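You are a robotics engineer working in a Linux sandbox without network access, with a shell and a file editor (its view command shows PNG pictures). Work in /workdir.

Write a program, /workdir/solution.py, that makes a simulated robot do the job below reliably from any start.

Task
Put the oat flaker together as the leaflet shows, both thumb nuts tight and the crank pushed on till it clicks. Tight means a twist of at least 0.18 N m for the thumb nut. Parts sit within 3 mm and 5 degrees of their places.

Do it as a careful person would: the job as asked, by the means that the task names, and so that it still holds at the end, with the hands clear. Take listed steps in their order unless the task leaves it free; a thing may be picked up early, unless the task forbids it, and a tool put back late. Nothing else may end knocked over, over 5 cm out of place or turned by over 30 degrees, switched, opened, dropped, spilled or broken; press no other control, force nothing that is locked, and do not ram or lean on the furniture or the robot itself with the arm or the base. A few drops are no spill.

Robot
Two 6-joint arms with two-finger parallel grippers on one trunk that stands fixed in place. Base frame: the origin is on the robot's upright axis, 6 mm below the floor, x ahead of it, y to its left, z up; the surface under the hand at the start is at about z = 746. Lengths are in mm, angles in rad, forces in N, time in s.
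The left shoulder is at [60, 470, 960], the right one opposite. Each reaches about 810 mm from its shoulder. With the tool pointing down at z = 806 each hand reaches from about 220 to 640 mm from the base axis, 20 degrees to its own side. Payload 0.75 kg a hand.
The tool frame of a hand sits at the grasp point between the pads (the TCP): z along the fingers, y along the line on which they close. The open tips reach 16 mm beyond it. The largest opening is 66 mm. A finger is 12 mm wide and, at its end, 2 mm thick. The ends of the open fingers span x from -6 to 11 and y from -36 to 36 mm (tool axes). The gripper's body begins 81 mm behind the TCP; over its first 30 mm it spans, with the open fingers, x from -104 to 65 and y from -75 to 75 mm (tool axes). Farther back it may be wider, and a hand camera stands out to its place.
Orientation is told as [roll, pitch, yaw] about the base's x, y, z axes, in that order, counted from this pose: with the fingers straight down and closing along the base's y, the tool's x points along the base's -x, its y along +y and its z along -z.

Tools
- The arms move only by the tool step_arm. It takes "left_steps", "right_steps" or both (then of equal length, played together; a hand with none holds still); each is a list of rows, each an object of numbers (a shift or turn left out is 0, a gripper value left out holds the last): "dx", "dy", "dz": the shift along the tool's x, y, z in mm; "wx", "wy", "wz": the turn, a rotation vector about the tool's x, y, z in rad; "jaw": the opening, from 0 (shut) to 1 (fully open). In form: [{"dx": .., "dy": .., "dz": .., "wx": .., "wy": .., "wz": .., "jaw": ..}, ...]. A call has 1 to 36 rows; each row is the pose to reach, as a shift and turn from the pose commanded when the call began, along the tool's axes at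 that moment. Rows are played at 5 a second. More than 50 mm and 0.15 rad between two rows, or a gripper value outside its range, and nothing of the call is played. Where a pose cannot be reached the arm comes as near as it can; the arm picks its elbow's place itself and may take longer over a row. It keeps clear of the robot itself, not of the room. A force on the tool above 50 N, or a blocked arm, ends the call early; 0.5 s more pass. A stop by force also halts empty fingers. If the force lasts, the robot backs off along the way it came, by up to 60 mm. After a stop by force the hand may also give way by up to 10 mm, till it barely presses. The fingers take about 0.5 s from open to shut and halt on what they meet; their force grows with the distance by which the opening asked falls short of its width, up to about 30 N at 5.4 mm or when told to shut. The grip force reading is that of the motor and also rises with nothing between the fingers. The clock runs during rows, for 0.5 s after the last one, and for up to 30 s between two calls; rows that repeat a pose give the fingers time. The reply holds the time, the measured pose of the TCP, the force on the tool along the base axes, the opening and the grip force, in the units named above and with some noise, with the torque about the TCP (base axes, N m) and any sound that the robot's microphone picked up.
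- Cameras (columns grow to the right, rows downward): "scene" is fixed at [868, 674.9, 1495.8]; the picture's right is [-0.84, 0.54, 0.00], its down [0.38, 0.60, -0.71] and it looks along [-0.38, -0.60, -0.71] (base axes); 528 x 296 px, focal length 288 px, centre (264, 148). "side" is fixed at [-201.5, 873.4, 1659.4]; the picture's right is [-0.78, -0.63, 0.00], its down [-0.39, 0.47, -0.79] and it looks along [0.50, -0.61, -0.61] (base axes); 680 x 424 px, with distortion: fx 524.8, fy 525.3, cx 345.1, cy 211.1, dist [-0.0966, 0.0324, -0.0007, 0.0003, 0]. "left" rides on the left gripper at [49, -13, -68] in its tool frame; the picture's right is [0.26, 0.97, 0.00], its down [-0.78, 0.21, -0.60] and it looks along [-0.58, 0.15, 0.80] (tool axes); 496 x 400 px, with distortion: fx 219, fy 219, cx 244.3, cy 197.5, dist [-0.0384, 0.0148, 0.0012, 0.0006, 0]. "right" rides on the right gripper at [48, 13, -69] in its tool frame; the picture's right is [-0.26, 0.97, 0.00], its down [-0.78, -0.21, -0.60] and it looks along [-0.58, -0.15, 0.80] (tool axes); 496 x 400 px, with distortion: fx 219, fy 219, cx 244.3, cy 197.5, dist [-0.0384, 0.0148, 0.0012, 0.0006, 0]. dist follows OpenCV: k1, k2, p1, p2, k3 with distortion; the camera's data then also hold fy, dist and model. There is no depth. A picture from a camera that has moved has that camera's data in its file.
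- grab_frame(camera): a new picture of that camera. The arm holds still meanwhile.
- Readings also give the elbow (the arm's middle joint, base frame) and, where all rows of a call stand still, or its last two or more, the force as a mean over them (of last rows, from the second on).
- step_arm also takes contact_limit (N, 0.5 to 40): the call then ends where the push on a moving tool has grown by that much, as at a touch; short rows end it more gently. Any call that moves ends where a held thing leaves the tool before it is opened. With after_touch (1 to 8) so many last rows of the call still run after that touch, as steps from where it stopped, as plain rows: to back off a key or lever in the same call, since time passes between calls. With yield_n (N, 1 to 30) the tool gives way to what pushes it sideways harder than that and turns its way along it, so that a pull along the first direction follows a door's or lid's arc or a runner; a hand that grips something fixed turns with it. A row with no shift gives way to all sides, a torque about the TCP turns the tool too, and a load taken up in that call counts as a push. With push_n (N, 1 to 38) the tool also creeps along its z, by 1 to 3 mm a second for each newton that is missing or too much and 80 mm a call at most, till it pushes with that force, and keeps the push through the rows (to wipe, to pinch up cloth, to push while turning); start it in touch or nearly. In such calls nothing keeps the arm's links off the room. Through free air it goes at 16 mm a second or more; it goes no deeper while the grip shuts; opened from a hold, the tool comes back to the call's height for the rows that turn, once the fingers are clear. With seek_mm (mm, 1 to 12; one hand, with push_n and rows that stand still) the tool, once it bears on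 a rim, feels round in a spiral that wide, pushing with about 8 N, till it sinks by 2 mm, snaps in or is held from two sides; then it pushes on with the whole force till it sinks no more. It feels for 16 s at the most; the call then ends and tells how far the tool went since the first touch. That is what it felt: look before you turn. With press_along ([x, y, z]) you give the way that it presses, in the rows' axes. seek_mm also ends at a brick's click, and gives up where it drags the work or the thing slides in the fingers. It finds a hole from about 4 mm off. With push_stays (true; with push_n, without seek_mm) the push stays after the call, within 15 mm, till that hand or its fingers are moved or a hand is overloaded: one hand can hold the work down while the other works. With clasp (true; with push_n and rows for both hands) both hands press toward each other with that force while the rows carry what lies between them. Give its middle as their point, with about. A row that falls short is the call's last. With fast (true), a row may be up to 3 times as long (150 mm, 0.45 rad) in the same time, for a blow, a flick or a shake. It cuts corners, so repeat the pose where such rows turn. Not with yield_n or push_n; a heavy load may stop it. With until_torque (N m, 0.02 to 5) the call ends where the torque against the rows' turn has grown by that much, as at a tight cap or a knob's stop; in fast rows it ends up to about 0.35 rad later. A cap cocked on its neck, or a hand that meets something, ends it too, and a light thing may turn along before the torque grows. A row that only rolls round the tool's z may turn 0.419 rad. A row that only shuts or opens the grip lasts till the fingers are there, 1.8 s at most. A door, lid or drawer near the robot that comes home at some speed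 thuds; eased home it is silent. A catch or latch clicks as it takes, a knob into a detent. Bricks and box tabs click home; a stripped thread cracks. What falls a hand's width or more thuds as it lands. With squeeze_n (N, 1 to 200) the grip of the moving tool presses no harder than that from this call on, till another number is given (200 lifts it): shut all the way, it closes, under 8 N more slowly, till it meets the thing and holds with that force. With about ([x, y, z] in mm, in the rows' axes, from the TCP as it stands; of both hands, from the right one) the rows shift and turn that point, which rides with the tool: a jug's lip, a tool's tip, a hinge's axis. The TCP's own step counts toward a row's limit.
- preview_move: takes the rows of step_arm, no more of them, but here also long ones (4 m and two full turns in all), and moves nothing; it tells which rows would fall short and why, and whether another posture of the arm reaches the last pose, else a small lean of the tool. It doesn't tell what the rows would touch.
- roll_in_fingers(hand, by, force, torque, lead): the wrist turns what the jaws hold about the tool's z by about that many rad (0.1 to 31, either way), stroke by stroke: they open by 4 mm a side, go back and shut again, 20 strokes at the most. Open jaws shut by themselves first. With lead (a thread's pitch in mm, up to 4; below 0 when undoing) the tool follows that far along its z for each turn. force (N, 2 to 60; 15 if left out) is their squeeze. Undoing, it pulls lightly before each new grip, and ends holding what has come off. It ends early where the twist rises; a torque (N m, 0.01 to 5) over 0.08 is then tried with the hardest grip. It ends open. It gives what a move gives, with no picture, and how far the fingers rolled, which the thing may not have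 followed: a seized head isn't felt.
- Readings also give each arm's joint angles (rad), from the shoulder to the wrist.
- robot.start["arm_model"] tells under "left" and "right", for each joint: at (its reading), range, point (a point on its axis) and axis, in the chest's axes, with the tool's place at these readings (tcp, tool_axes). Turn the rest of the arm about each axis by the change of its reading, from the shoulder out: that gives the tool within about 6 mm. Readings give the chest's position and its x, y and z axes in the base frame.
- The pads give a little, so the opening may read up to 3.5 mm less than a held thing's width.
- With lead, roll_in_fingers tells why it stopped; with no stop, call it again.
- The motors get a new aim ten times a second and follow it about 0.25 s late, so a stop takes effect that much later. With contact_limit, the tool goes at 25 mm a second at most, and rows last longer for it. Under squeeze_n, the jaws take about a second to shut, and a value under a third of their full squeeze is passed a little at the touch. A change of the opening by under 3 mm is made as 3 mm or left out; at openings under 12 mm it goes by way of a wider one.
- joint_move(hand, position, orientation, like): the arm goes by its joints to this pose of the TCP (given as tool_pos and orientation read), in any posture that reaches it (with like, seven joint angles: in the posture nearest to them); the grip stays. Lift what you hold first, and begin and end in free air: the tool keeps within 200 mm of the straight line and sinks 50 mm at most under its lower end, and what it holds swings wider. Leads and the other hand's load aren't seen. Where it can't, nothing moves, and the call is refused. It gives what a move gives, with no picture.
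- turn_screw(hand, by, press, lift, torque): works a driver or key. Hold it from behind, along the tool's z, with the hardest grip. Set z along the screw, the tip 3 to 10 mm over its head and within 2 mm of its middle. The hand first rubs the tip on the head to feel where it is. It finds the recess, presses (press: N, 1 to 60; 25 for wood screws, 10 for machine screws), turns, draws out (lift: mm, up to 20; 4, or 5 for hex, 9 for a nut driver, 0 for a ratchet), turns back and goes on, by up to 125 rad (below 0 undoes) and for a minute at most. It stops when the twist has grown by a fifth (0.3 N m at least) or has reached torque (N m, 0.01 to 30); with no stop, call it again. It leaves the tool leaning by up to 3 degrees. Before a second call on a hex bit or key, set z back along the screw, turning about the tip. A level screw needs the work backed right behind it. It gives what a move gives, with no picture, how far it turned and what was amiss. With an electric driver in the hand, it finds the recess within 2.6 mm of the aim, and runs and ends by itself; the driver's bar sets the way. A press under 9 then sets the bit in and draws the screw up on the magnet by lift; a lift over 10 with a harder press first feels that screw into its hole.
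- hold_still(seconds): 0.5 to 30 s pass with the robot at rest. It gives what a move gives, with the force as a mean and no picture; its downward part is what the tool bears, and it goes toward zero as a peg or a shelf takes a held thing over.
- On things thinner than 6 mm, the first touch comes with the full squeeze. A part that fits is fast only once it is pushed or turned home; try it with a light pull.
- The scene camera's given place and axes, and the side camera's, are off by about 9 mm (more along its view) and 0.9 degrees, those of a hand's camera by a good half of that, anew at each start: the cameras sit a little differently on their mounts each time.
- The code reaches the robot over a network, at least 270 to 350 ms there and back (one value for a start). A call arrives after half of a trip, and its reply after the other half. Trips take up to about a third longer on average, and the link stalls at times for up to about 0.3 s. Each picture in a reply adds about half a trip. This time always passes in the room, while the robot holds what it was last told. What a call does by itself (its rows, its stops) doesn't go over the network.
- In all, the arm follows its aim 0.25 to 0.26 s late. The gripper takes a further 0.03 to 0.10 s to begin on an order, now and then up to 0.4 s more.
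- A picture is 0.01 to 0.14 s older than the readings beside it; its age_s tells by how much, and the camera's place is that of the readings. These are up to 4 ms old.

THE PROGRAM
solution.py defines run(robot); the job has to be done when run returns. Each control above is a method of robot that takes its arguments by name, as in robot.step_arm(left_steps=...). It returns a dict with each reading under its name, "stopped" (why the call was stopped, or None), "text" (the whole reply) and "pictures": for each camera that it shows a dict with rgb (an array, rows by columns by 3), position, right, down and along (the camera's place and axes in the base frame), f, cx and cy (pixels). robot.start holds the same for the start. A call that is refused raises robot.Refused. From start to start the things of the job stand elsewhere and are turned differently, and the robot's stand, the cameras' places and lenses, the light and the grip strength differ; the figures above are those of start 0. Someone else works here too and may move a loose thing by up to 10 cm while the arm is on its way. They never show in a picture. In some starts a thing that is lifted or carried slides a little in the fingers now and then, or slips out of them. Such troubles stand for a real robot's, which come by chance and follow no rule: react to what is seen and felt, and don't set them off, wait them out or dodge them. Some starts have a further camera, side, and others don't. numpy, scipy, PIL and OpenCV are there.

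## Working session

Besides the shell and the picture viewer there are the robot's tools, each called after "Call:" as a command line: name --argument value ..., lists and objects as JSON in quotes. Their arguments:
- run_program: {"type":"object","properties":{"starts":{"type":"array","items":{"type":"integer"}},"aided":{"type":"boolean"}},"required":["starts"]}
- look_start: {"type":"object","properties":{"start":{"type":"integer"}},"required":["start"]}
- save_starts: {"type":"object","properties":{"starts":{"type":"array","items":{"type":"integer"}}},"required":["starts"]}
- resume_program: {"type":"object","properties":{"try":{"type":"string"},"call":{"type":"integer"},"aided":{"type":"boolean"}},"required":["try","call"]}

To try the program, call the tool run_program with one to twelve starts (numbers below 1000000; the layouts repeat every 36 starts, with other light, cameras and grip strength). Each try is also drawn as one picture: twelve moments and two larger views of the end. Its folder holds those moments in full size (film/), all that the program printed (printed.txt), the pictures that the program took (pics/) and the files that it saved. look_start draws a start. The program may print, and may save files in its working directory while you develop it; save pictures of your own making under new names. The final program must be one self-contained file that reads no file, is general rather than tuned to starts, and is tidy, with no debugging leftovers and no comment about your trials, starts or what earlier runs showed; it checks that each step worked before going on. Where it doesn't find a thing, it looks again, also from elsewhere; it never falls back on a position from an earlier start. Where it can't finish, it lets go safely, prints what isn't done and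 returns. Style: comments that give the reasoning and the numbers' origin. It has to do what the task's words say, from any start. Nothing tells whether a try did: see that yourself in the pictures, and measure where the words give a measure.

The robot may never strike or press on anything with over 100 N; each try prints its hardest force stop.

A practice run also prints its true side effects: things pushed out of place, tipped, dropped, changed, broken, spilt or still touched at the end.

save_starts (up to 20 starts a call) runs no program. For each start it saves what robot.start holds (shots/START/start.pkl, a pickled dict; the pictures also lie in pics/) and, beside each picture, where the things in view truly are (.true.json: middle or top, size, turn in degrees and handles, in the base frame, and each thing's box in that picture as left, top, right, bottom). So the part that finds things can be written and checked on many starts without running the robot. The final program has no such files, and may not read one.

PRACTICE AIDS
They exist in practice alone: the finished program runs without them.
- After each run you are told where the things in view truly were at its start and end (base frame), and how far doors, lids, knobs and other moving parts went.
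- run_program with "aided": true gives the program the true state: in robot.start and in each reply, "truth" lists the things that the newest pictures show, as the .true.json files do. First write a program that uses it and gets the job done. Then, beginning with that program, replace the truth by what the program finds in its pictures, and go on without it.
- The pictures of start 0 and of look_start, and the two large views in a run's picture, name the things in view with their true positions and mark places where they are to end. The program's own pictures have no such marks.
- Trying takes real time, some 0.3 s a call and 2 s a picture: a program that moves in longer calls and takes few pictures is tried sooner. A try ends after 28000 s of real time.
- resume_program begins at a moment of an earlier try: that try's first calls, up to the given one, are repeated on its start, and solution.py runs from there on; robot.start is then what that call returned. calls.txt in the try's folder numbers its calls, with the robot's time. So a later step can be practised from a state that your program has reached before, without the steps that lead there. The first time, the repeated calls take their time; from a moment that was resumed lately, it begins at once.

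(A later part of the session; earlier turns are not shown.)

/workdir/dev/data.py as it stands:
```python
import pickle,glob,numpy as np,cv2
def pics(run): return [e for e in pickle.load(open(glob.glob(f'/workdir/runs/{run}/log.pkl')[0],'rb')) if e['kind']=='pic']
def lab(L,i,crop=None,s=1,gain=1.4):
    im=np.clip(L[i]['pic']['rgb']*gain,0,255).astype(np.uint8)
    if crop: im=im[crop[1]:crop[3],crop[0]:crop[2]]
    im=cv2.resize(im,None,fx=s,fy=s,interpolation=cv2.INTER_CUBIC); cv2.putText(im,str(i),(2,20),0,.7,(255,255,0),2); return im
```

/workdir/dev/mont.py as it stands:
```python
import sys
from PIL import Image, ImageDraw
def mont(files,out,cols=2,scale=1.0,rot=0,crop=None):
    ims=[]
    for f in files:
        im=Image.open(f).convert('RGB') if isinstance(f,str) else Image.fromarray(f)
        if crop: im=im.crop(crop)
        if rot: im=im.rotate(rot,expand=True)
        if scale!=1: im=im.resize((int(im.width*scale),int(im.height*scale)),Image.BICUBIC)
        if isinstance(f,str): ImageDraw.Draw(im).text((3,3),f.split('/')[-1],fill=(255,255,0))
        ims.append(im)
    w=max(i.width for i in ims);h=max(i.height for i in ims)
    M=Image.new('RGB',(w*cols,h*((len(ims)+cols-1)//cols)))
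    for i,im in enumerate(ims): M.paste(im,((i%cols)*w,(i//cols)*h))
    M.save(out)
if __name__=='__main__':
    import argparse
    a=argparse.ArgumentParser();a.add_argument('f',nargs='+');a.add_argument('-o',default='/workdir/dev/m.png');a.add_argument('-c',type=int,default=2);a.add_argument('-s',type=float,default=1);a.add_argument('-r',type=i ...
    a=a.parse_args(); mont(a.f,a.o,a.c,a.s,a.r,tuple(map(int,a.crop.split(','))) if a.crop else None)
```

View /workdir/dev/m.png

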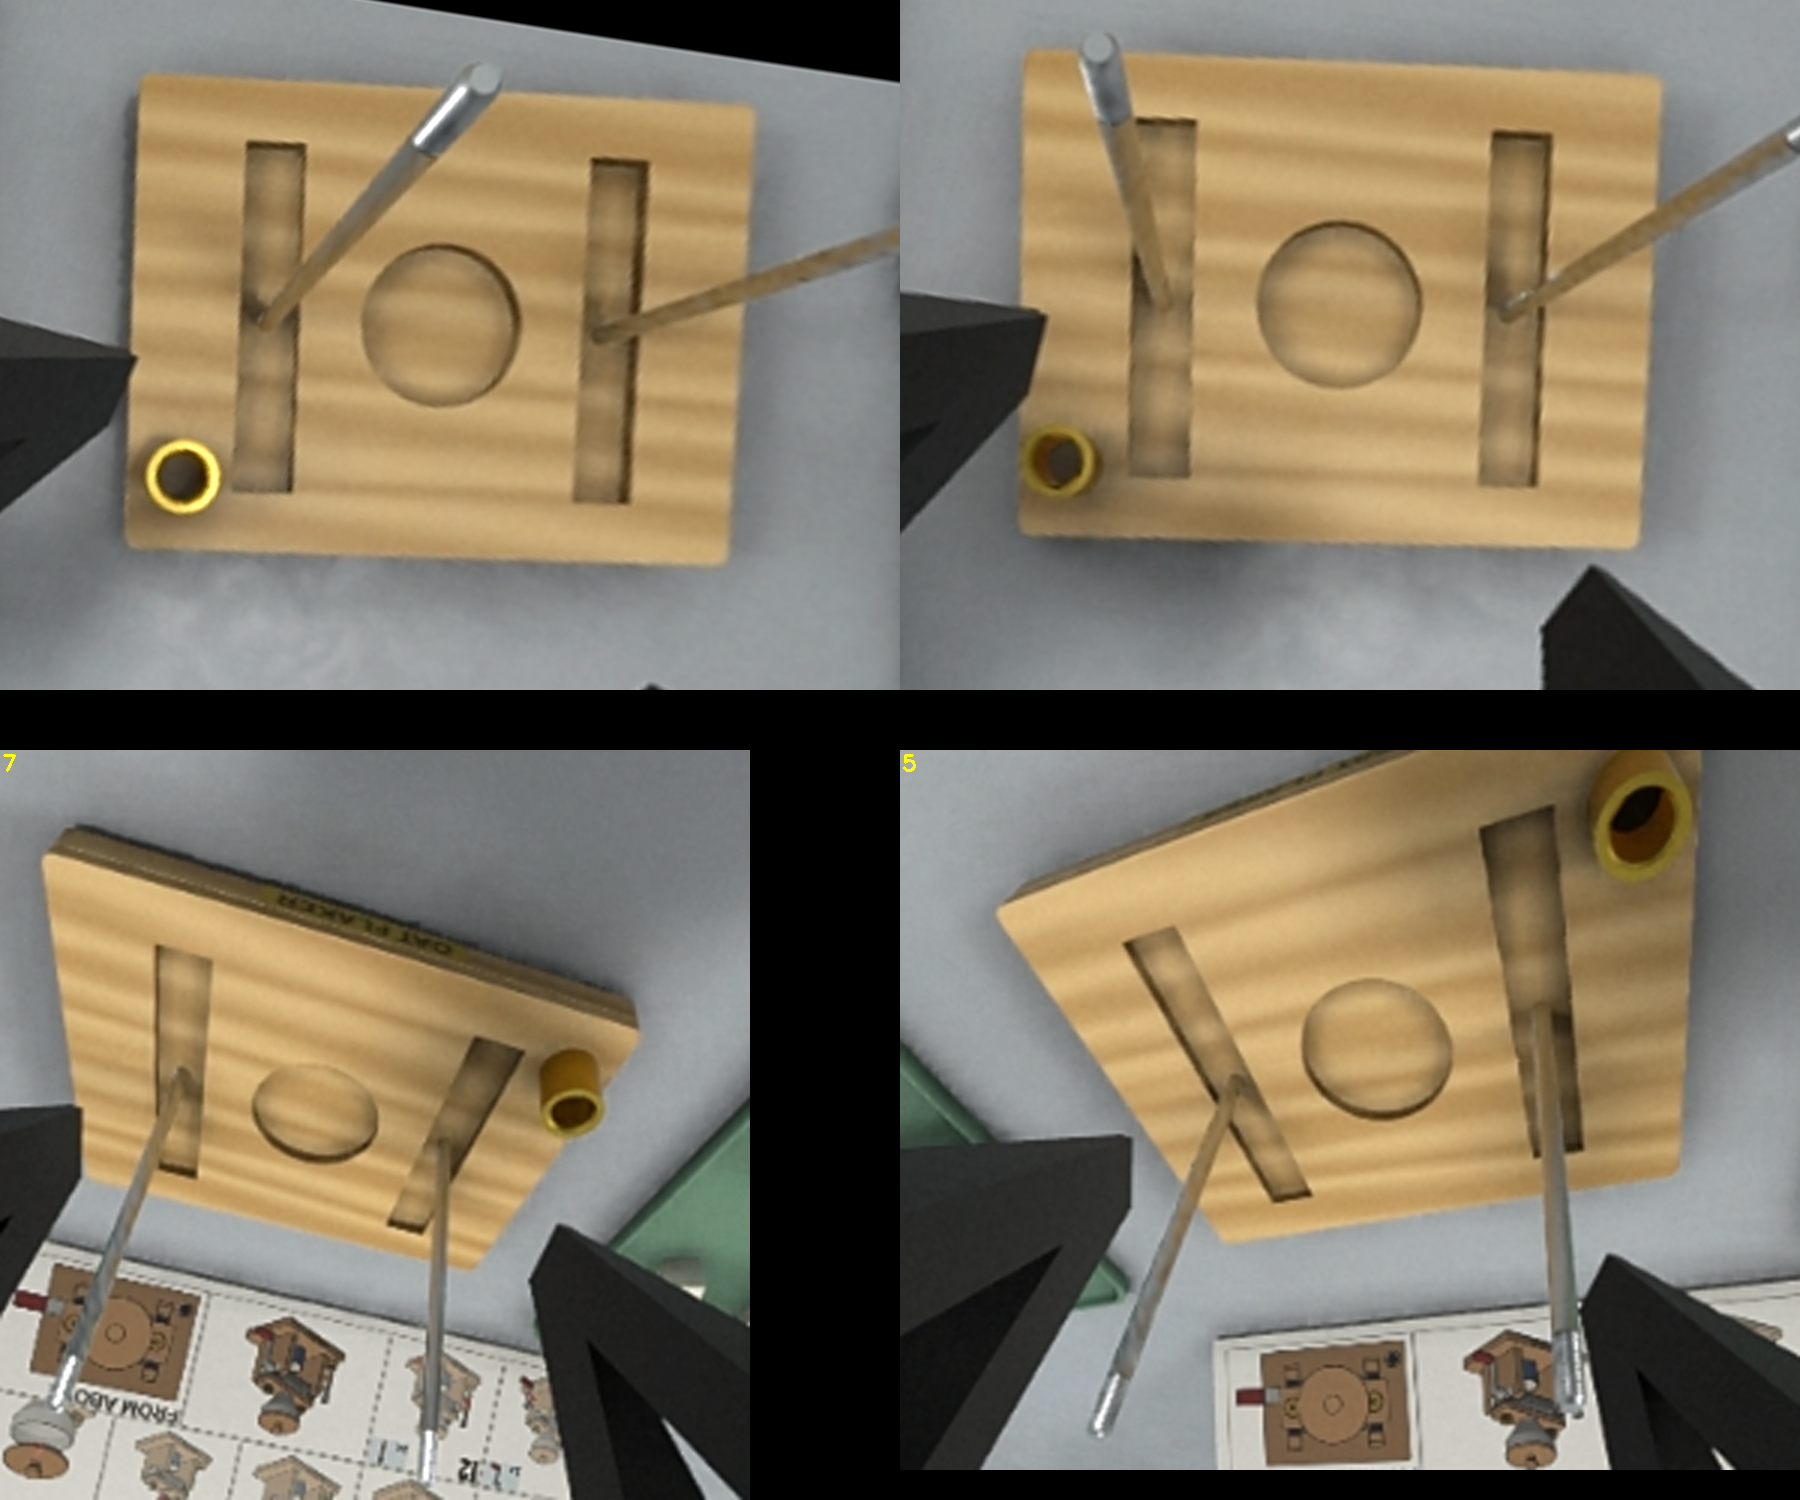

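```bash
mkdir -p /workdir/src; cd /workdir; cat > src/a_head.py <<'E'
"""Puts the oat flaker together.  Lengths are in mm, angles in rad."""
import itertools
import math

import cv2
import numpy as np
from scipy.spatial import ConvexHull
from scipy.spatial.transform import Rotation

cv2.setNumThreads(1)
X, Y, Z = np.eye(3)
DEG = math.pi / 180
HANDS = ("left", "right")


# ---------------------------------------------------------------- poses

def unit(v):
    return v / (np.linalg.norm(v, axis=-1, keepdims=True) + 1e-12)


def skew(v):
    return np.array([[0, -v[2], v[1]], [v[2], 0, -v[0]], [-v[1], v[0], 0]])


def rot(w):
    """Rotation matrix of a rotation vector."""
    return cv2.Rodrigues(np.asarray(w, float))[0]


def rotvec(R):
    return Rotation.from_matrix(R).as_rotvec()


def wrap(a, period=2 * math.pi):
    return (a + period / 2) % period - period / 2


def pose(p=(0, 0, 0), R=None):
    T = np.eye(4)
    T[:3, 3] = p
    if R is not None:
        T[:3, :3] = R
    return T


def inv(T):
    return pose(-T[:3, :3].T @ T[:3, 3], T[:3, :3].T)


def carry(T, points):
    return np.asarray(points, float) @ T[:3, :3].T + T[:3, 3]


def nudge(T, d):
    """T shifted by d[:3] and turned by d[3:6] about its own origin, both along the outer axes."""
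    return pose(T[:3, 3] + d[:3], rot(d[3:6]) @ T[:3, :3])


def gap(A, B):
    """The nudge that takes B to A."""
    return np.r_[A[:3, 3] - B[:3, 3], rotvec(A[:3, :3] @ B[:3, :3].T)]


def lever(r):
    """How a nudge of one point shows at a point r farther on the same rigid thing."""
    A = np.eye(6)
    A[:3, 3:] = -skew(r)
    return A


def both(R):
    """Turns both halves of a nudge."""
    return np.kron(np.eye(2), R)


def shifted(T, v):
    return pose(T[:3, 3] + v, T[:3, :3])


def yaw_of(T):
    return math.atan2(T[1, 0] - T[0, 1], T[0, 0] + T[1, 1])


def level(p, yaw=0.0):
    return pose(p, rot(yaw * Z))
E
cat > src/b_shape.py <<'E'


# ---------------------------------------------------------------- shapes

class Shape:
    """A thing as its sharp edges (for matching pictures) and convex solids (for hiding and bumping).

    An edge is kept as short pieces: middle, run, the normals of its two faces, and a flag for
    the rim of a hole.  Barrels are round walls, whose outline depends on the point of view.
    """

    def __init__(self, spacing=1.5):
        self.spacing = spacing
        self.pieces, self.barrels, self.corners = [], [], []

    def line(self, a, b, n1, n2, hole=0):
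        a, b = np.asarray(a, float), np.asarray(b, float)
        n = max(1, round(np.linalg.norm(b - a) / self.spacing))
        for i in range(n):
            self.pieces.append(np.r_[a + (b - a) * (i + .5) / n, (b - a) / n, n1, n2, hole])
        return self

    def ring(self, centre, r, axis=Z, hole=0, inward=False):
        """The rim between a flat face that looks along the axis and a round wall."""
        n = max(12, round(2 * math.pi * r / self.spacing))
        for out in circle(axis, n):
            wall = -out if hole or inward else out
            self.pieces.append(np.r_[centre + r * out, np.cross(axis, out) * 2 * math.pi * r / n, axis, wall, hole])
        return self

    def solid(self, points):
        self.corners.append(np.array(points, float))
        return self

    def box(self, xs, ys, zs):
        return self.solid(list(itertools.product(xs, ys, zs)))

    def prism(self, outline, u, v, lo, hi):
        """The edges of a counter-clockwise outline in the (u, v) plane, drawn out along u x v."""
        w = np.cross(u, v)
        p = [a * u + b * v for a, b in outline]
        out = [unit(np.cross(b - a, w)) for a, b in zip(p, p[1:] + p[:1])]
        for i, (a, b) in enumerate(zip(p, p[1:] + p[:1])):
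            self.line(a + lo * w, b + lo * w, -w, out[i]).line(a + hi * w, b + hi * w, w, out[i])
            if out[i] @ out[i - 1] < .85:
                self.line(a + lo * w, a + hi * w, out[i], out[i - 1])
        return self

    def lathe(self, profile, centre=(0, 0, 0), axis=Z):
        """Round walls through the (radius, height) points, which rise along the axis."""
        ends = [(np.asarray(centre) + h * axis, r) for r, h in profile]
        for (a, ra), (b, rb) in zip(ends, ends[1:]):
            if np.linalg.norm(b - a) > .01:
                self.barrels.append((a, b, ra, rb))
                self.solid(np.r_[a + ra * circle(axis, 14), b + rb * circle(axis, 14)])
        return self

    def done(self):
        self.edges = np.array(self.pieces).reshape(-1, 13)
        planes = [np.unique(ConvexHull(c).equations.round(5), axis=0) for c in self.corners]
        self.planes = np.concatenate(planes)
        self.starts = np.cumsum([0] + [len(p) for p in planes[:-1]])
        self.hull = np.concatenate(self.corners)
        self.middle = (self.hull.min(0) + self.hull.max(0)) / 2
        self.radius = np.linalg.norm(self.hull - self.middle, axis=1).max()
        return self

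    def seen_from(self, eye):
        """Middles, runs, outward directions, weights and kinds of the edges that face the eye.

        Kinds: 0 a fold between two faces in view, 1 outline, 2 the rim of a hole.
        """
        e = self.edges
        to_eye = unit(eye - e[:, :3])
        f1, f2 = (e[:, 6:9] * to_eye).sum(1), (e[:, 9:12] * to_eye).sum(1)
        low, high = np.minimum(f1, f2), np.maximum(f1, f2)
        # a fold beside a face seen nearly edge-on melts into the outline next to it
        weight = np.where(low <= 0, 1.0, np.clip((low - .08) * 4, 0, .6))
        weight[e[:, 12] > 0] = 1.5
        kind = np.where(e[:, 12] > 0, 2, low <= 0)
        keep = np.where(e[:, 12] > 0, f1 > .12, high > 0) & (weight > 0)
        rows = [np.c_[e[:, :6], e[:, 6:9] + e[:, 9:12], weight, kind][keep]]
        for a, b, ra, rb in self.barrels:
            length = np.linalg.norm(b - a)
            axis, slope = (b - a) / length, (rb - ra) / length
            along = (eye - a) @ axis
            side = eye - a - along * axis
            c = (ra + slope * along) / (np.linalg.norm(side) + 1e-9)
            if abs(c) < .97:
                n = max(1, round(length / self.spacing))
                t = (np.arange(n)[:, None] + .5) / n
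                for sign in (1, -1):
                    out = c * unit(side) + sign * math.sqrt(1 - c * c) * np.cross(axis, unit(side))
                    run = b - a + (rb - ra) * out
                    rows.append(np.c_[a + ra * out + t * run, np.tile(np.r_[run / n, out, 1, 1], (n, 1))])
        e = np.concatenate(rows)
        return e[:, :3], e[:, 3:6], e[:, 6:9], e[:, 9], e[:, 10].astype(int)

    def hides(self, eye, points, grow=-.5):
        """Which of the points have a solid between them and the eye."""
        rays = points - eye
        t = np.clip(rays @ (self.middle - eye) / (rays * rays).sum(1), 0, 1)
        near = np.linalg.norm(eye + t[:, None] * rays - self.middle, axis=1) < self.radius + max(grow, 0)
        hidden = np.zeros(len(points), bool)
        if near.any():
            start = self.planes[:, :3] @ eye + self.planes[:, 3] - grow
            rate = rays[near] @ self.planes[:, :3].T
            cross = -start / np.where(rate == 0, 1e-9, rate)
            enter = np.maximum.reduceat(np.where(rate < 0, cross, 0), self.starts, axis=1)
            leave = np.minimum.reduceat(np.where(rate >= 0, cross, 1), self.starts, axis=1)
            hidden[near] = (np.maximum(enter, 0) < np.minimum(leave, 1)).any(1)
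        return hidden

    def distance(self, points):
        """A lower bound of each point's distance from the solids; below zero inside."""
        d = points @ self.planes[:, :3].T + self.planes[:, 3]
        return np.maximum.reduceat(d, self.starts, axis=1).min(1)


def circle(axis, n):
    u = unit(np.cross(axis, X if abs(axis[0]) < .9 else Y))
    a = 2 * math.pi * (np.arange(n)[:, None] + .5) / n
    return np.cos(a) * u + np.sin(a) * np.cross(axis, u)


def oblong(a, b):
    return [(-a, -b), (a, -b), (a, b), (-a, b)]
E
cat > src/c_picture.py <<'E'


# ---------------------------------------------------------------- matching shapes to pictures

class Picture:
    """A camera picture with its lens and its colour gradients."""

    BINS = 8

    def __init__(self, data):
        self.rgb = data["rgb"].astype(np.float32)
        self.h, self.w = self.rgb.shape[:2]
        self.f = np.array([data["f"], data.get("fy", data["f"])], float)
        self.c = np.array([data["cx"], data["cy"]], float)
        self.dist = np.array(data.get("dist", [0] * 5), float)
        u, _, vt = np.linalg.svd(np.array([data["right"], data["down"], data["along"]], float).T)
        self.told = pose(data["position"], u @ vt)
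        # brightness, red against blue and green against both; hue counts more, as shade leaves it alone
        mix = np.array([[1 / 3, 1 / 3, 1 / 3], [.8, 0, -.8], [-.8, 1.6, -.8]], np.float32)
        layers = cv2.GaussianBlur(self.rgb, (0, 0), .7) @ mix.T
        layers[..., 1:] = cv2.GaussianBlur(np.ascontiguousarray(layers[..., 1:]), (0, 0), .7)
        # contrast is taken against the brightness nearby, so that a shadowed edge counts as a lit one does
        near = cv2.GaussianBlur(layers[..., 0], (0, 0), 5)[..., None] + 25
        self.gx = cv2.Sobel(layers, cv2.CV_32F, 1, 0) / 8 / near
        self.gy = cv2.Sobel(layers, cv2.CV_32F, 0, 1) / 8 / near
        self.maps = {}

    def project(self, p):
        x, y = (p[..., i] / np.maximum(p[..., 2], 1) for i in (0, 1))
        r2 = np.minimum(x * x + y * y, 4)
        k1, k2, p1, p2, k3 = self.dist
        s = 1 + r2 * (k1 + r2 * (k2 + r2 * k3))
        return self.c + self.f * np.stack([x * s + 2 * p1 * x * y + p2 * (r2 + 2 * x * x),
                                           y * s + 2 * p2 * x * y + p1 * (r2 + 2 * y * y)], -1)

    def rays(self, uv):
        K = np.array([[self.f[0], 0, self.c[0]], [0, self.f[1], self.c[1]], [0, 0, 1]])
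        xy = cv2.undistortPoints(np.array(uv, float).reshape(-1, 1, 2), K, self.dist).reshape(-1, 2)
        return np.c_[xy, np.ones(len(xy))]

    def inside(self, uv, margin=3):
        return (uv > margin).all(-1) & (uv < [self.w - 1 - margin, self.h - 1 - margin]).all(-1)

    @staticmethod
    def read(layer, uv):
        uv = uv.astype(np.float32)
        return cv2.remap(layer, uv[..., 0], uv[..., 1], cv2.INTER_LINEAR, borderMode=cv2.BORDER_REPLICATE)

    @staticmethod
    def clarity(across, along):
        """0 to 1 from squared gradients; wood grain gives about 0.02 a pixel, a real edge 0.05 and more."""
        e = np.maximum(across - 2 * along, 0)
        return e / (e + .035 ** 2)

    def nearness(self, reach):
        """For each edge direction: how clear an edge lies within about that many pixels."""
        if reach not in self.maps:
            xx, xy, yy = ((a * b).sum(2) for a, b in ((self.gx, self.gx), (self.gx, self.gy), (self.gy, self.gy)))
            disc = cv2.getStructuringElement(cv2.MORPH_ELLIPSE, (2 * (reach // 2) + 1,) * 2)
            layers = []
            for a in np.arange(self.BINS) * math.pi / self.BINS:
                c, s = math.cos(a), math.sin(a)
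                across = c * c * xx + 2 * c * s * xy + s * s * yy
                m = cv2.dilate(self.clarity(across, xx + yy - across), disc)
                # print and other clutter has edges everywhere, and so proves little
                layers.append(cv2.GaussianBlur(m, (0, 0), reach / 2) - .6 * cv2.blur(m, (6 * reach + 9,) * 2))
            self.maps[reach] = np.array(layers)
        return self.maps[reach]

    def peaks(self, uv, normal, dark, reach):
        """The three clearest edges across each sample: their offsets in pixels and their clarity."""
        steps = np.arange(-reach - .5, reach + .6, .5)
        at = uv[:, None] + steps[:, None] * normal[:, None]
        gx, gy = self.read(self.gx, at), self.read(self.gy, at)
        nx, ny = normal[:, :1, None], normal[:, 1:, None]
        g = gx * nx + gy * ny
        e = (g * g).sum(2)
        clear = self.clarity(e, ((gx * ny - gy * nx) ** 2).sum(2))
        clear *= np.where(dark[:, None] * g[..., 0] < 0, .15, 1)
        e = np.sqrt(e)
        a, b, c = e[:, :-2], e[:, 1:-1], e[:, 2:]
        # of two clear edges side by side the stronger one is the better guess
        clear = clear[:, 1:-1] * ((b >= a) & (b > c)) * np.sqrt(b / (e.max(1, keepdims=True) + 1e-9))
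        offset = steps[1:-1] + .25 * (a - c) / np.minimum(a - 2 * b + c, -1e-9)
        best = np.argsort(-clear, axis=1)[:, :3]
        return np.take_along_axis(offset, best, 1), np.take_along_axis(clear, best, 1)


class Outline:
    """The edges of a shape that a picture should show, and how they move with its pose and size.

    The seven unknowns are a nudge of the shape in the camera's frame and a change of its size.
    `covers` lists (shape, pose in the camera's frame, size, margin) of what may stand in front.
    """

    def __init__(self, pic, shape, T, size, covers=(), most=260):
        eye = inv(T)[:3, 3] / size
        p, run, out, weight, kind = shape.seen_from(eye)
        q = carry(T, p * size)
        uv = pic.project(q)
        tangent = pic.project(carry(T, (p + run / 2) * size)) - pic.project(carry(T, (p - run / 2) * size))
        weight = weight * np.linalg.norm(tangent, axis=1)
        self.whole = weight.sum()
        keep = np.flatnonzero((q[:, 2] > 15) & pic.inside(uv))
        # pieces are thinned evenly along the edges, to one in about 2.5 pixels at the most
        total = np.cumsum(weight[keep])
        step = max(2.5, weight[keep].sum() / (1.5 * most))
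        marks = np.floor(total / step)
        count = np.diff(marks, prepend=0)
        keep, count = keep[count > 0], count[count > 0]
        free = ~shape.hides(eye, p[keep])
        self.whole -= step * count[~free].sum()
        for other, U, other_size, margin in covers:
            back = inv(U)
            free[free] = ~other.hides(back[:3, 3] / other_size, carry(back, q[keep[free]]) / other_size, margin)
        keep = keep[free]
        self.pic, self.size = pic, size
        self.local, self.run, self.out, self.kind = p[keep], run[keep], out[keep], kind[keep]
        self.weight = step * count[free]
        self.length = self.weight.sum()
        self.dark = np.where(self.kind == 2, 1.0, 0.0)
        if len(keep):
            self.place(T, size)

    def place(self, T, size):
        pic, R = self.pic, T[:3, :3]
        arm = self.local @ R.T * size
        q = arm + T[:3, 3]
        self.uv = pic.project(q)
        D = np.stack([pic.project(q + .1 * a) - self.uv for a in (X, Y, Z)], 2) * 10
        tangent = unit(np.einsum("nij,nj->ni", D, self.run @ R.T))
        self.normal = np.c_[-tangent[:, 1], tangent[:, 0]]
        # normals point out of the material; at a hole they point from the dark to the light
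        outward = (np.einsum("nij,nj->ni", D, self.out @ R.T) * self.normal).sum(1)
        centreward = (np.einsum("nij,nj->ni", D, np.cross(self.run, self.out) @ R.T) * self.normal).sum(1)
        self.normal *= np.where(np.where(self.kind == 2, centreward, outward) < 0, -1, 1)[:, None]
        self.J2 = np.concatenate([D, np.cross(arm[:, None], D), np.einsum("nij,nj->ni", D, arm / size)[..., None]], 2)
        self.J = np.einsum("ni,nij->nj", self.normal, self.J2)

    def guesses(self, root, rng, most):
        """Likely offsets from the prior (in units of its square root), by a random search from coarse to fine."""
        pick = np.linspace(0, len(self.uv) - 1, min(len(self.uv), 110)).astype(int)
        uv, J, w = self.uv[pick], self.J2[pick] @ root, self.weight[pick] / self.weight[pick].sum()
        angle = np.arctan2(self.normal[pick, 1], self.normal[pick, 0])
        bins = np.round(angle / math.pi * Picture.BINS).astype(int) % Picture.BINS
        # the search runs along the directions in which the prior moves the outline most
        _, swing, axes = np.linalg.svd((J * np.sqrt(w)[:, None, None]).reshape(-1, 7), full_matrices=False)
        J = (J @ axes.T).reshape(-1, 7).astype(np.float32)

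        def score(z, reach):
            at = np.rint(uv + (z.astype(np.float32) @ J.T).reshape(len(z), -1, 2)).astype(int)
            value = self.pic.nearness(reach)[bins, np.clip(at[..., 1], 0, self.pic.h - 1),
                                             np.clip(at[..., 0], 0, self.pic.w - 1)]
            return (value * self.pic.inside(at, 1)) @ w - .004 * (z * z).sum(1)

        def leaders(z, value, n, apart):
            order, found = z[np.argsort(-value)], []
            while len(order) and len(found) < n:
                found.append(order[0])
                order = order[np.linalg.norm((order - order[0]) * swing, axis=1) > apart]
            return np.array(found)

        reach = 6 if swing[0] > 7 else 3
        count = int(np.clip(12 * np.prod(np.maximum(2.5 * swing / reach, 1)), 200, 5000))
        z = rng.normal(size=(count, 7)) * np.clip(swing / reach, 0, 1.25)
        z = leaders(z, score(z, reach), 3 * most, reach)
        for reach, stride in [(6, 4), (6, 3), (3, 2.5), (3, 1.5), (3, 1)][0 if reach == 6 else 2:]:
            trial = z[:, None] + rng.normal(size=(len(z), 50, 7)) * np.minimum(.6 * stride / swing, .5)
            trial[:, 0] = z
            value = score(trial.reshape(-1, 7), reach).reshape(len(z), -1)
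            z = trial[np.arange(len(z)), value.argmax(1)]
        return leaders(z, value.max(1), most, 2.5) @ axes


class Match:
    """The pose and size of a shape that best explain a picture's edges, given a prior with covariance P.

    `share` is the part of the expected edge length that was found; `info` and `pull` are the
    picture's own say (inverse covariance and gradient) at the pose found.
    """

    NOISE = 1.6  # px, as if each pixel of edge were that far off: neighbours err together, by about 0.3 px

    def __init__(self, pic, shape, T, size, P, covers=(), tries=4):
        self.share, self.merit, self.length, self.seen, self.T, self.size = 0.0, -np.inf, 0.0, 0.0, T, size
        line = Outline(pic, shape, T, size, covers)
        if line.length < 25:
            return
        values, vectors = np.linalg.eigh(P)
        root = vectors * np.sqrt(np.maximum(values, 1e-14))
        starts = [np.zeros(7)]
        if np.sqrt(((line.J @ root) ** 2).sum(1).mean()) > 1.5:
            starts += list(line.guesses(root, np.random.default_rng(0), tries))
        for z in starts:
            if np.abs(line.J @ root @ z).max() > 8:
                own = Outline(pic, shape, nudge(T, root @ z), size + root[6] @ z, covers)
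            else:
                own = line
            if own.length >= 25:
                z, merit = self.settle(own, T, size, root, z, ((4, 2.0), (3, 1.2), (2, .8)))[:2]
                merit = merit * min(1, own.length / line.length) * min(line.length, 400) / 6 - z @ z / 2
                if merit > self.merit:
                    self.merit, best = merit, z
        if self.merit > -np.inf:
            line = Outline(pic, shape, nudge(T, root @ best), size + root[6] @ best, covers, most=500)
            if line.length >= 25:
                z, self.share, self.info, self.pull = self.settle(line, T, size, root, best, ((2, .9), (2, .7)))
                self.T, self.size, self.surprise = nudge(T, root @ z), size + root[6] @ z, math.sqrt(z @ z)
                self.line, self.length, self.seen = line, line.length, line.length / max(line.whole, 1)

    def settle(self, line, T, size, root, z, rounds):
        """Weighted least squares, in which each sample leans toward the edges near it."""
        for reach, sigma in rounds:
            line.place(nudge(T, root @ z), size + root[6] @ z)
            offset, clear = line.pic.peaks(line.uv, line.normal, line.dark, reach)
            A, start = line.J @ root, z
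            for _ in range(4):
                miss = offset - (A @ (z - start))[:, None]
                like = clear * np.exp(-.5 * (miss / sigma) ** 2)
                w = like / (like.sum(1, keepdims=True) + .15) * (line.weight / self.NOISE ** 2)[:, None]
                wsum, wmiss = w.sum(1), (w * miss).sum(1)
                step = np.linalg.solve(A.T * wsum @ A + np.eye(7), A.T @ wmiss - z)
                z = z + step
        line.found = like.max(1)
        line.miss = (w * offset).sum(1) / (wsum + 1e-9)
        line.trust = wsum
        return z, line.found @ line.weight / line.length, line.J.T * wsum @ line.J, line.J.T @ (wmiss - wsum * (A @ step))
E
cat > dev/models0.py <<'E'
def base_shape(g):
    s=Shape(2.0); a,b,h=g['a'],g['b'],g['h']
    s.prism(oblong(a,b),X,Y,-h,0).box((-a,a),(-b,b),(-h,0))
    for y in (g['y'],-g['y']):
        o=[(u,v+y) for u,v in oblong(g['gl'],g['gw'])]
        for (p,q) in zip(o,o[1:]+o[:1]):
            p,q=np.r_[p,0],np.r_[q,0]; s.line(p,q,Z,unit(np.cross(Z,q-p)),hole=1)
        s.lathe([(g['r'],0),(g['r'],g['top']-1)],(0,y,0)); s.ring(np.array([0,y,g['top']]),g['r']-.7)
    s.ring(np.zeros(3),g['cr'],hole=1)
    c=np.array([g['sx'],g['sy'],0]); s.lathe([(g['so'],0),(g['so'],g['sh'])],c).ring(c+g['sh']*Z,g['so']).ring(c+g['sh']*Z,g['si'],hole=1)
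    return s.done()
G0=dict(a=75,b=100,h=18,y=55,gl=55.5,gw=9.5,r=3,top=145,cr=26,sx=-52,sy=82,so=11,si=8,sh=22)
E
cat > dev/core.py <<'E'
import glob,sys
sys.path.insert(0,'/workdir/dev')
for f in sorted(glob.glob('/workdir/src/*.py')): exec(compile(open(f).read(),f,'exec'))
from data import pics,lab
from mont import mont
import json,pickle,time
SC=np.array(json.load(open('/workdir/dev/scales.json')))*.9627
np.set_printoptions(precision=2,suppress=True,linewidth=180)
def draw(pic,lines,s=2,crop=None,gain=1.3,text=''):
    im=cv2.resize(np.clip(pic.rgb*gain,0,255).astype(np.uint8),None,fx=s,fy=s,interpolation=cv2.INTER_CUBIC)
    for l in lines:
        if l is None or not l.length: continue
        f=getattr(l,'found',np.ones(len(l.uv))*-1)
        for uv,k in zip(l.uv,f):
            u,v=np.round((uv+.5)*s-.5).astype(int); r=0 if s<3 else 1
            cv2.circle(im,(u,v),r,(0,255,255) if k<0 else (0,255,0) if k>.35 else (255,0,0),-1)
    if crop is not None:
        x0,y0,w,h=crop; x0=int(np.clip(x0,0,pic.w-w)); y0=int(np.clip(y0,0,pic.h-h)); im=im[y0*s:(y0+h)*s,x0*s:(x0+w)*s].copy()
    cv2.putText(im,text,(3,16),0,.55,(255,255,0),1)
    return im
def cov(*s): return np.diag(np.array(s,float)**2)
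E
cat > dev/t1.py <<'E'
from core import *
exec(open('/workdir/dev/models0.py').read())
L=pics('007_start18'); sh=base_shape(G0); ims=[]
B=level([497,-17,766],-2*DEG)
for i,e in enumerate(L):
    if e['tag']!='base': continue
    t=time.time(); p=Picture(e['pic']); T=inv(p.told)@B
    A=lever(T[:3,3]); P=np.zeros((7,7)); P[:6,:6]=A@cov(7,7,7,.04,.04,.04)@A.T+cov(3,3,3,.01,.01,.01); P[6,6]=1e-8
    m=Match(p,sh,T,SC[18],P)
    g=gap(B@inv(m.T),p.told)
    print(i,'share %.2f len %d surprise %.1f t %.2f'%(m.share,m.length,m.surprise,time.time()-t),g[:3],g[3:]/DEG)
    if i in(0,2,5,7,10,13,50,55,60,65,68,70): ims.append(draw(p,[m.line],2,(80,0,320,250),text=str(i)))
mont(ims,'/workdir/dev/m.png',3)
E
cd dev; python3 t1.py
```

```text
0 share 0.62 len 1730 surprise 2.4 t 0.14 [16.14 -0.9  -1.65] [-1.59  2.88 -0.7 ]
1 share 0.60 len 1822 surprise 2.8 t 0.13 [12.97 13.18 -7.29] [-0.56  2.67  0.26]
2 share 0.67 len 1853 surprise 2.5 t 0.11 [15.08 -2.25 -4.49] [-1.88  2.59 -1.65]
3 share 0.69 len 1786 surprise 2.3 t 0.10 [15.8  -5.22 -0.  ] [-1.74  1.96 -0.75]
4 share 0.64 len 1895 surprise 2.4 t 0.10 [17.54 -0.79  0.79] [-1.33  2.64  0.01]
5 share 0.57 len 2337 surprise 2.5 t 0.10 [15.5   4.69 -3.73] [-1.55  2.97 -0.63]
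6 share 0.62 len 2092 surprise 2.4 t 0.09 [16.47  0.36 -0.06] [-1.19  2.65  0.37]
7 share 0.54 len 1980 surprise 2.6 t 0.09 [11.73 11.51 -6.65] [-1.27  2.77 -0.46]
8 share 0.64 len 1948 surprise 2.3 t 0.08 [15.74  1.54 -2.25] [-1.34  2.82  0.03]
9 share 0.62 len 1855 surprise 2.4 t 0.08 [17.08 -0.43  0.37] [-1.28  2.86 -0.19]
10 share 0.67 len 2037 surprise 2.2 t 0.10 [ 9.14  3.86 -9.7 ] [-1.58  2.95 -0.28]
11 share 0.58 len 2045 surprise 3.0 t 0.10 [10.96 13.84 -7.49] [-1.68  3.77 -0.87]
12 share 0.68 len 1845 surprise 2.4 t 0.11 [11.65 -3.88 -8.21] [-1.57  3.16 -1.11]
13 share 0.58 len 1986 surprise 2.8 t 0.10 [ 9.37 13.6  -5.46] [-1.98  3.58 -1.45]
14 share 0.69 len 2107 surprise 2.1 t 0.10 [ 9.9   2.95 -8.23] [-1.49  2.75  0.  ]
15 share 0.69 len 1800 surprise 2.2 t 0.10 [13.2  -4.37 -2.32] [-1.14  2.97 -0.39]
16 share 0.66 len 1675 surprise 2.2 t 0.10 [15.78  2.27 -2.51] [-0.87  2.39  0.28]
17 share 0.70 len 1919 surprise 2.4 t 0.10 [11.1  -5.05 -7.68] [-1.76  2.81 -1.43]
18 share 0.62 len 1787 surprise 2.4 t 0.10 [  2.07   8.03 -14.6 ] [-0.49  1.88 -0.72]
19 share 0.61 len 2031 surprise 2.5 t 0.10 [  8.47   4.8  -12.17] [-1.51  3.32 -0.47]
20 share 0.60 len 1921 surprise 2.6 t 0.10 [ 11.74   3.8  -11.12] [-1.01  3.38  0.18]
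21 share 0.65 len 1922 surprise 2.1 t 0.09 [13.85 -0.7  -2.36] [-1.11  2.81  0.22]
50 share 0.56 len 1772 surprise 2.3 t 0.09 [11.06 -7.04 -4.03] [ 1.59  3.3  -0.49]
51 share 0.55 len 1883 surprise 2.2 t 0.10 [ 7.34 -3.59 -7.6 ] [ 0.2   2.03 -3.19]
52 share 0.56 len 2085 surprise 2.5 t 0.11 [13.18 -7.65 -3.14] [ 1.57  3.74 -0.28]
53 share 0.63 len 1974 surprise 1.8 t 0.13 [ 7.39 -3.1  -1.91] [ 0.82  2.38 -2.33]
54 share 0.62 len 1765 surprise 2.3 t 0.10 [11.5  -5.99 -4.53] [ 1.66  3.46 -0.1 ]
55 share 0.63 len 1582 surprise 2.3 t 0.10 [12.17 -5.49 -3.38] [1.65 3.53 0.1 ]
56 share 0.61 len 2087 surprise 2.1 t 0.11 [ 8.6  -5.28 -5.06] [ 0.66  2.65 -2.29]
57 share 0.62 len 1936 surprise 2.1 t 0.13 [10.37 -3.98 -3.73] [ 1.43  3.36 -0.86]
58 share 0.60 len 1665 surprise 2.0 t 0.14 [10.56 -1.47 -0.52] [ 1.17  3.44 -0.79]
59 share 0.55 len 2136 surprise 2.4 t 0.13 [ 9.57 -8.53 -8.22] [ 0.09  2.8  -1.2 ]
60 share 0.62 len 1810 surprise 1.3 t 0.10 [ 4.48 -5.58 -2.71] [ 1.14  1.23 -1.62]
61 share 0.63 len 1807 surprise 2.2 t 0.10 [  7.28 -10.8   -5.4 ] [ 1.35  2.63 -0.55]
62 share 0.63 len 2059 surprise 1.4 t 0.10 [ 2.79 -2.85 -5.07] [1.28 2.43 0.17]
63 share 0.63 len 1871 surprise 1.3 t 0.09 [ 4.1  -1.43 -3.97] [ 0.9   2.39 -0.99]
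64 share 0.61 len 1730 surprise 3.4 t 0.10 [ 12.73  -6.37 -14.27] [-1.3   3.45 -3.24]
65 share 0.66 len 1742 surprise 2.0 t 0.12 [  4.61  -5.13 -10.11] [ 0.09  2.76 -1.01]
66 share 0.67 len 1834 surprise 2.0 t 0.10 [ 8.62 -1.12 -6.1 ] [ 0.95  3.37 -0.86]
67 share 0.61 len 1831 surprise 1.7 t 0.10 [ 5.57 -2.14 -5.17] [ 0.47  3.   -1.5 ]
68 share 0.55 len 1742 surprise 1.8 t 0.09 [ 8.23 -5.03 -3.03] [ 1.16  2.11 -1.84]
69 share 0.61 len 1675 surprise 1.4 t 0.09 [ 5.04 -2.73 -3.66] [ 0.26  1.79 -2.08]
70 share 0.58 len 2109 surprise 3.1 t 0.11 [ 11.09  -5.19 -14.11] [-0.42  4.2  -1.7 ]
71 share 0.63 len 1695 surprise 2.2 t 0.10 [ 8.33 -0.84 -7.59] [ 0.36  3.85 -1.18]
```

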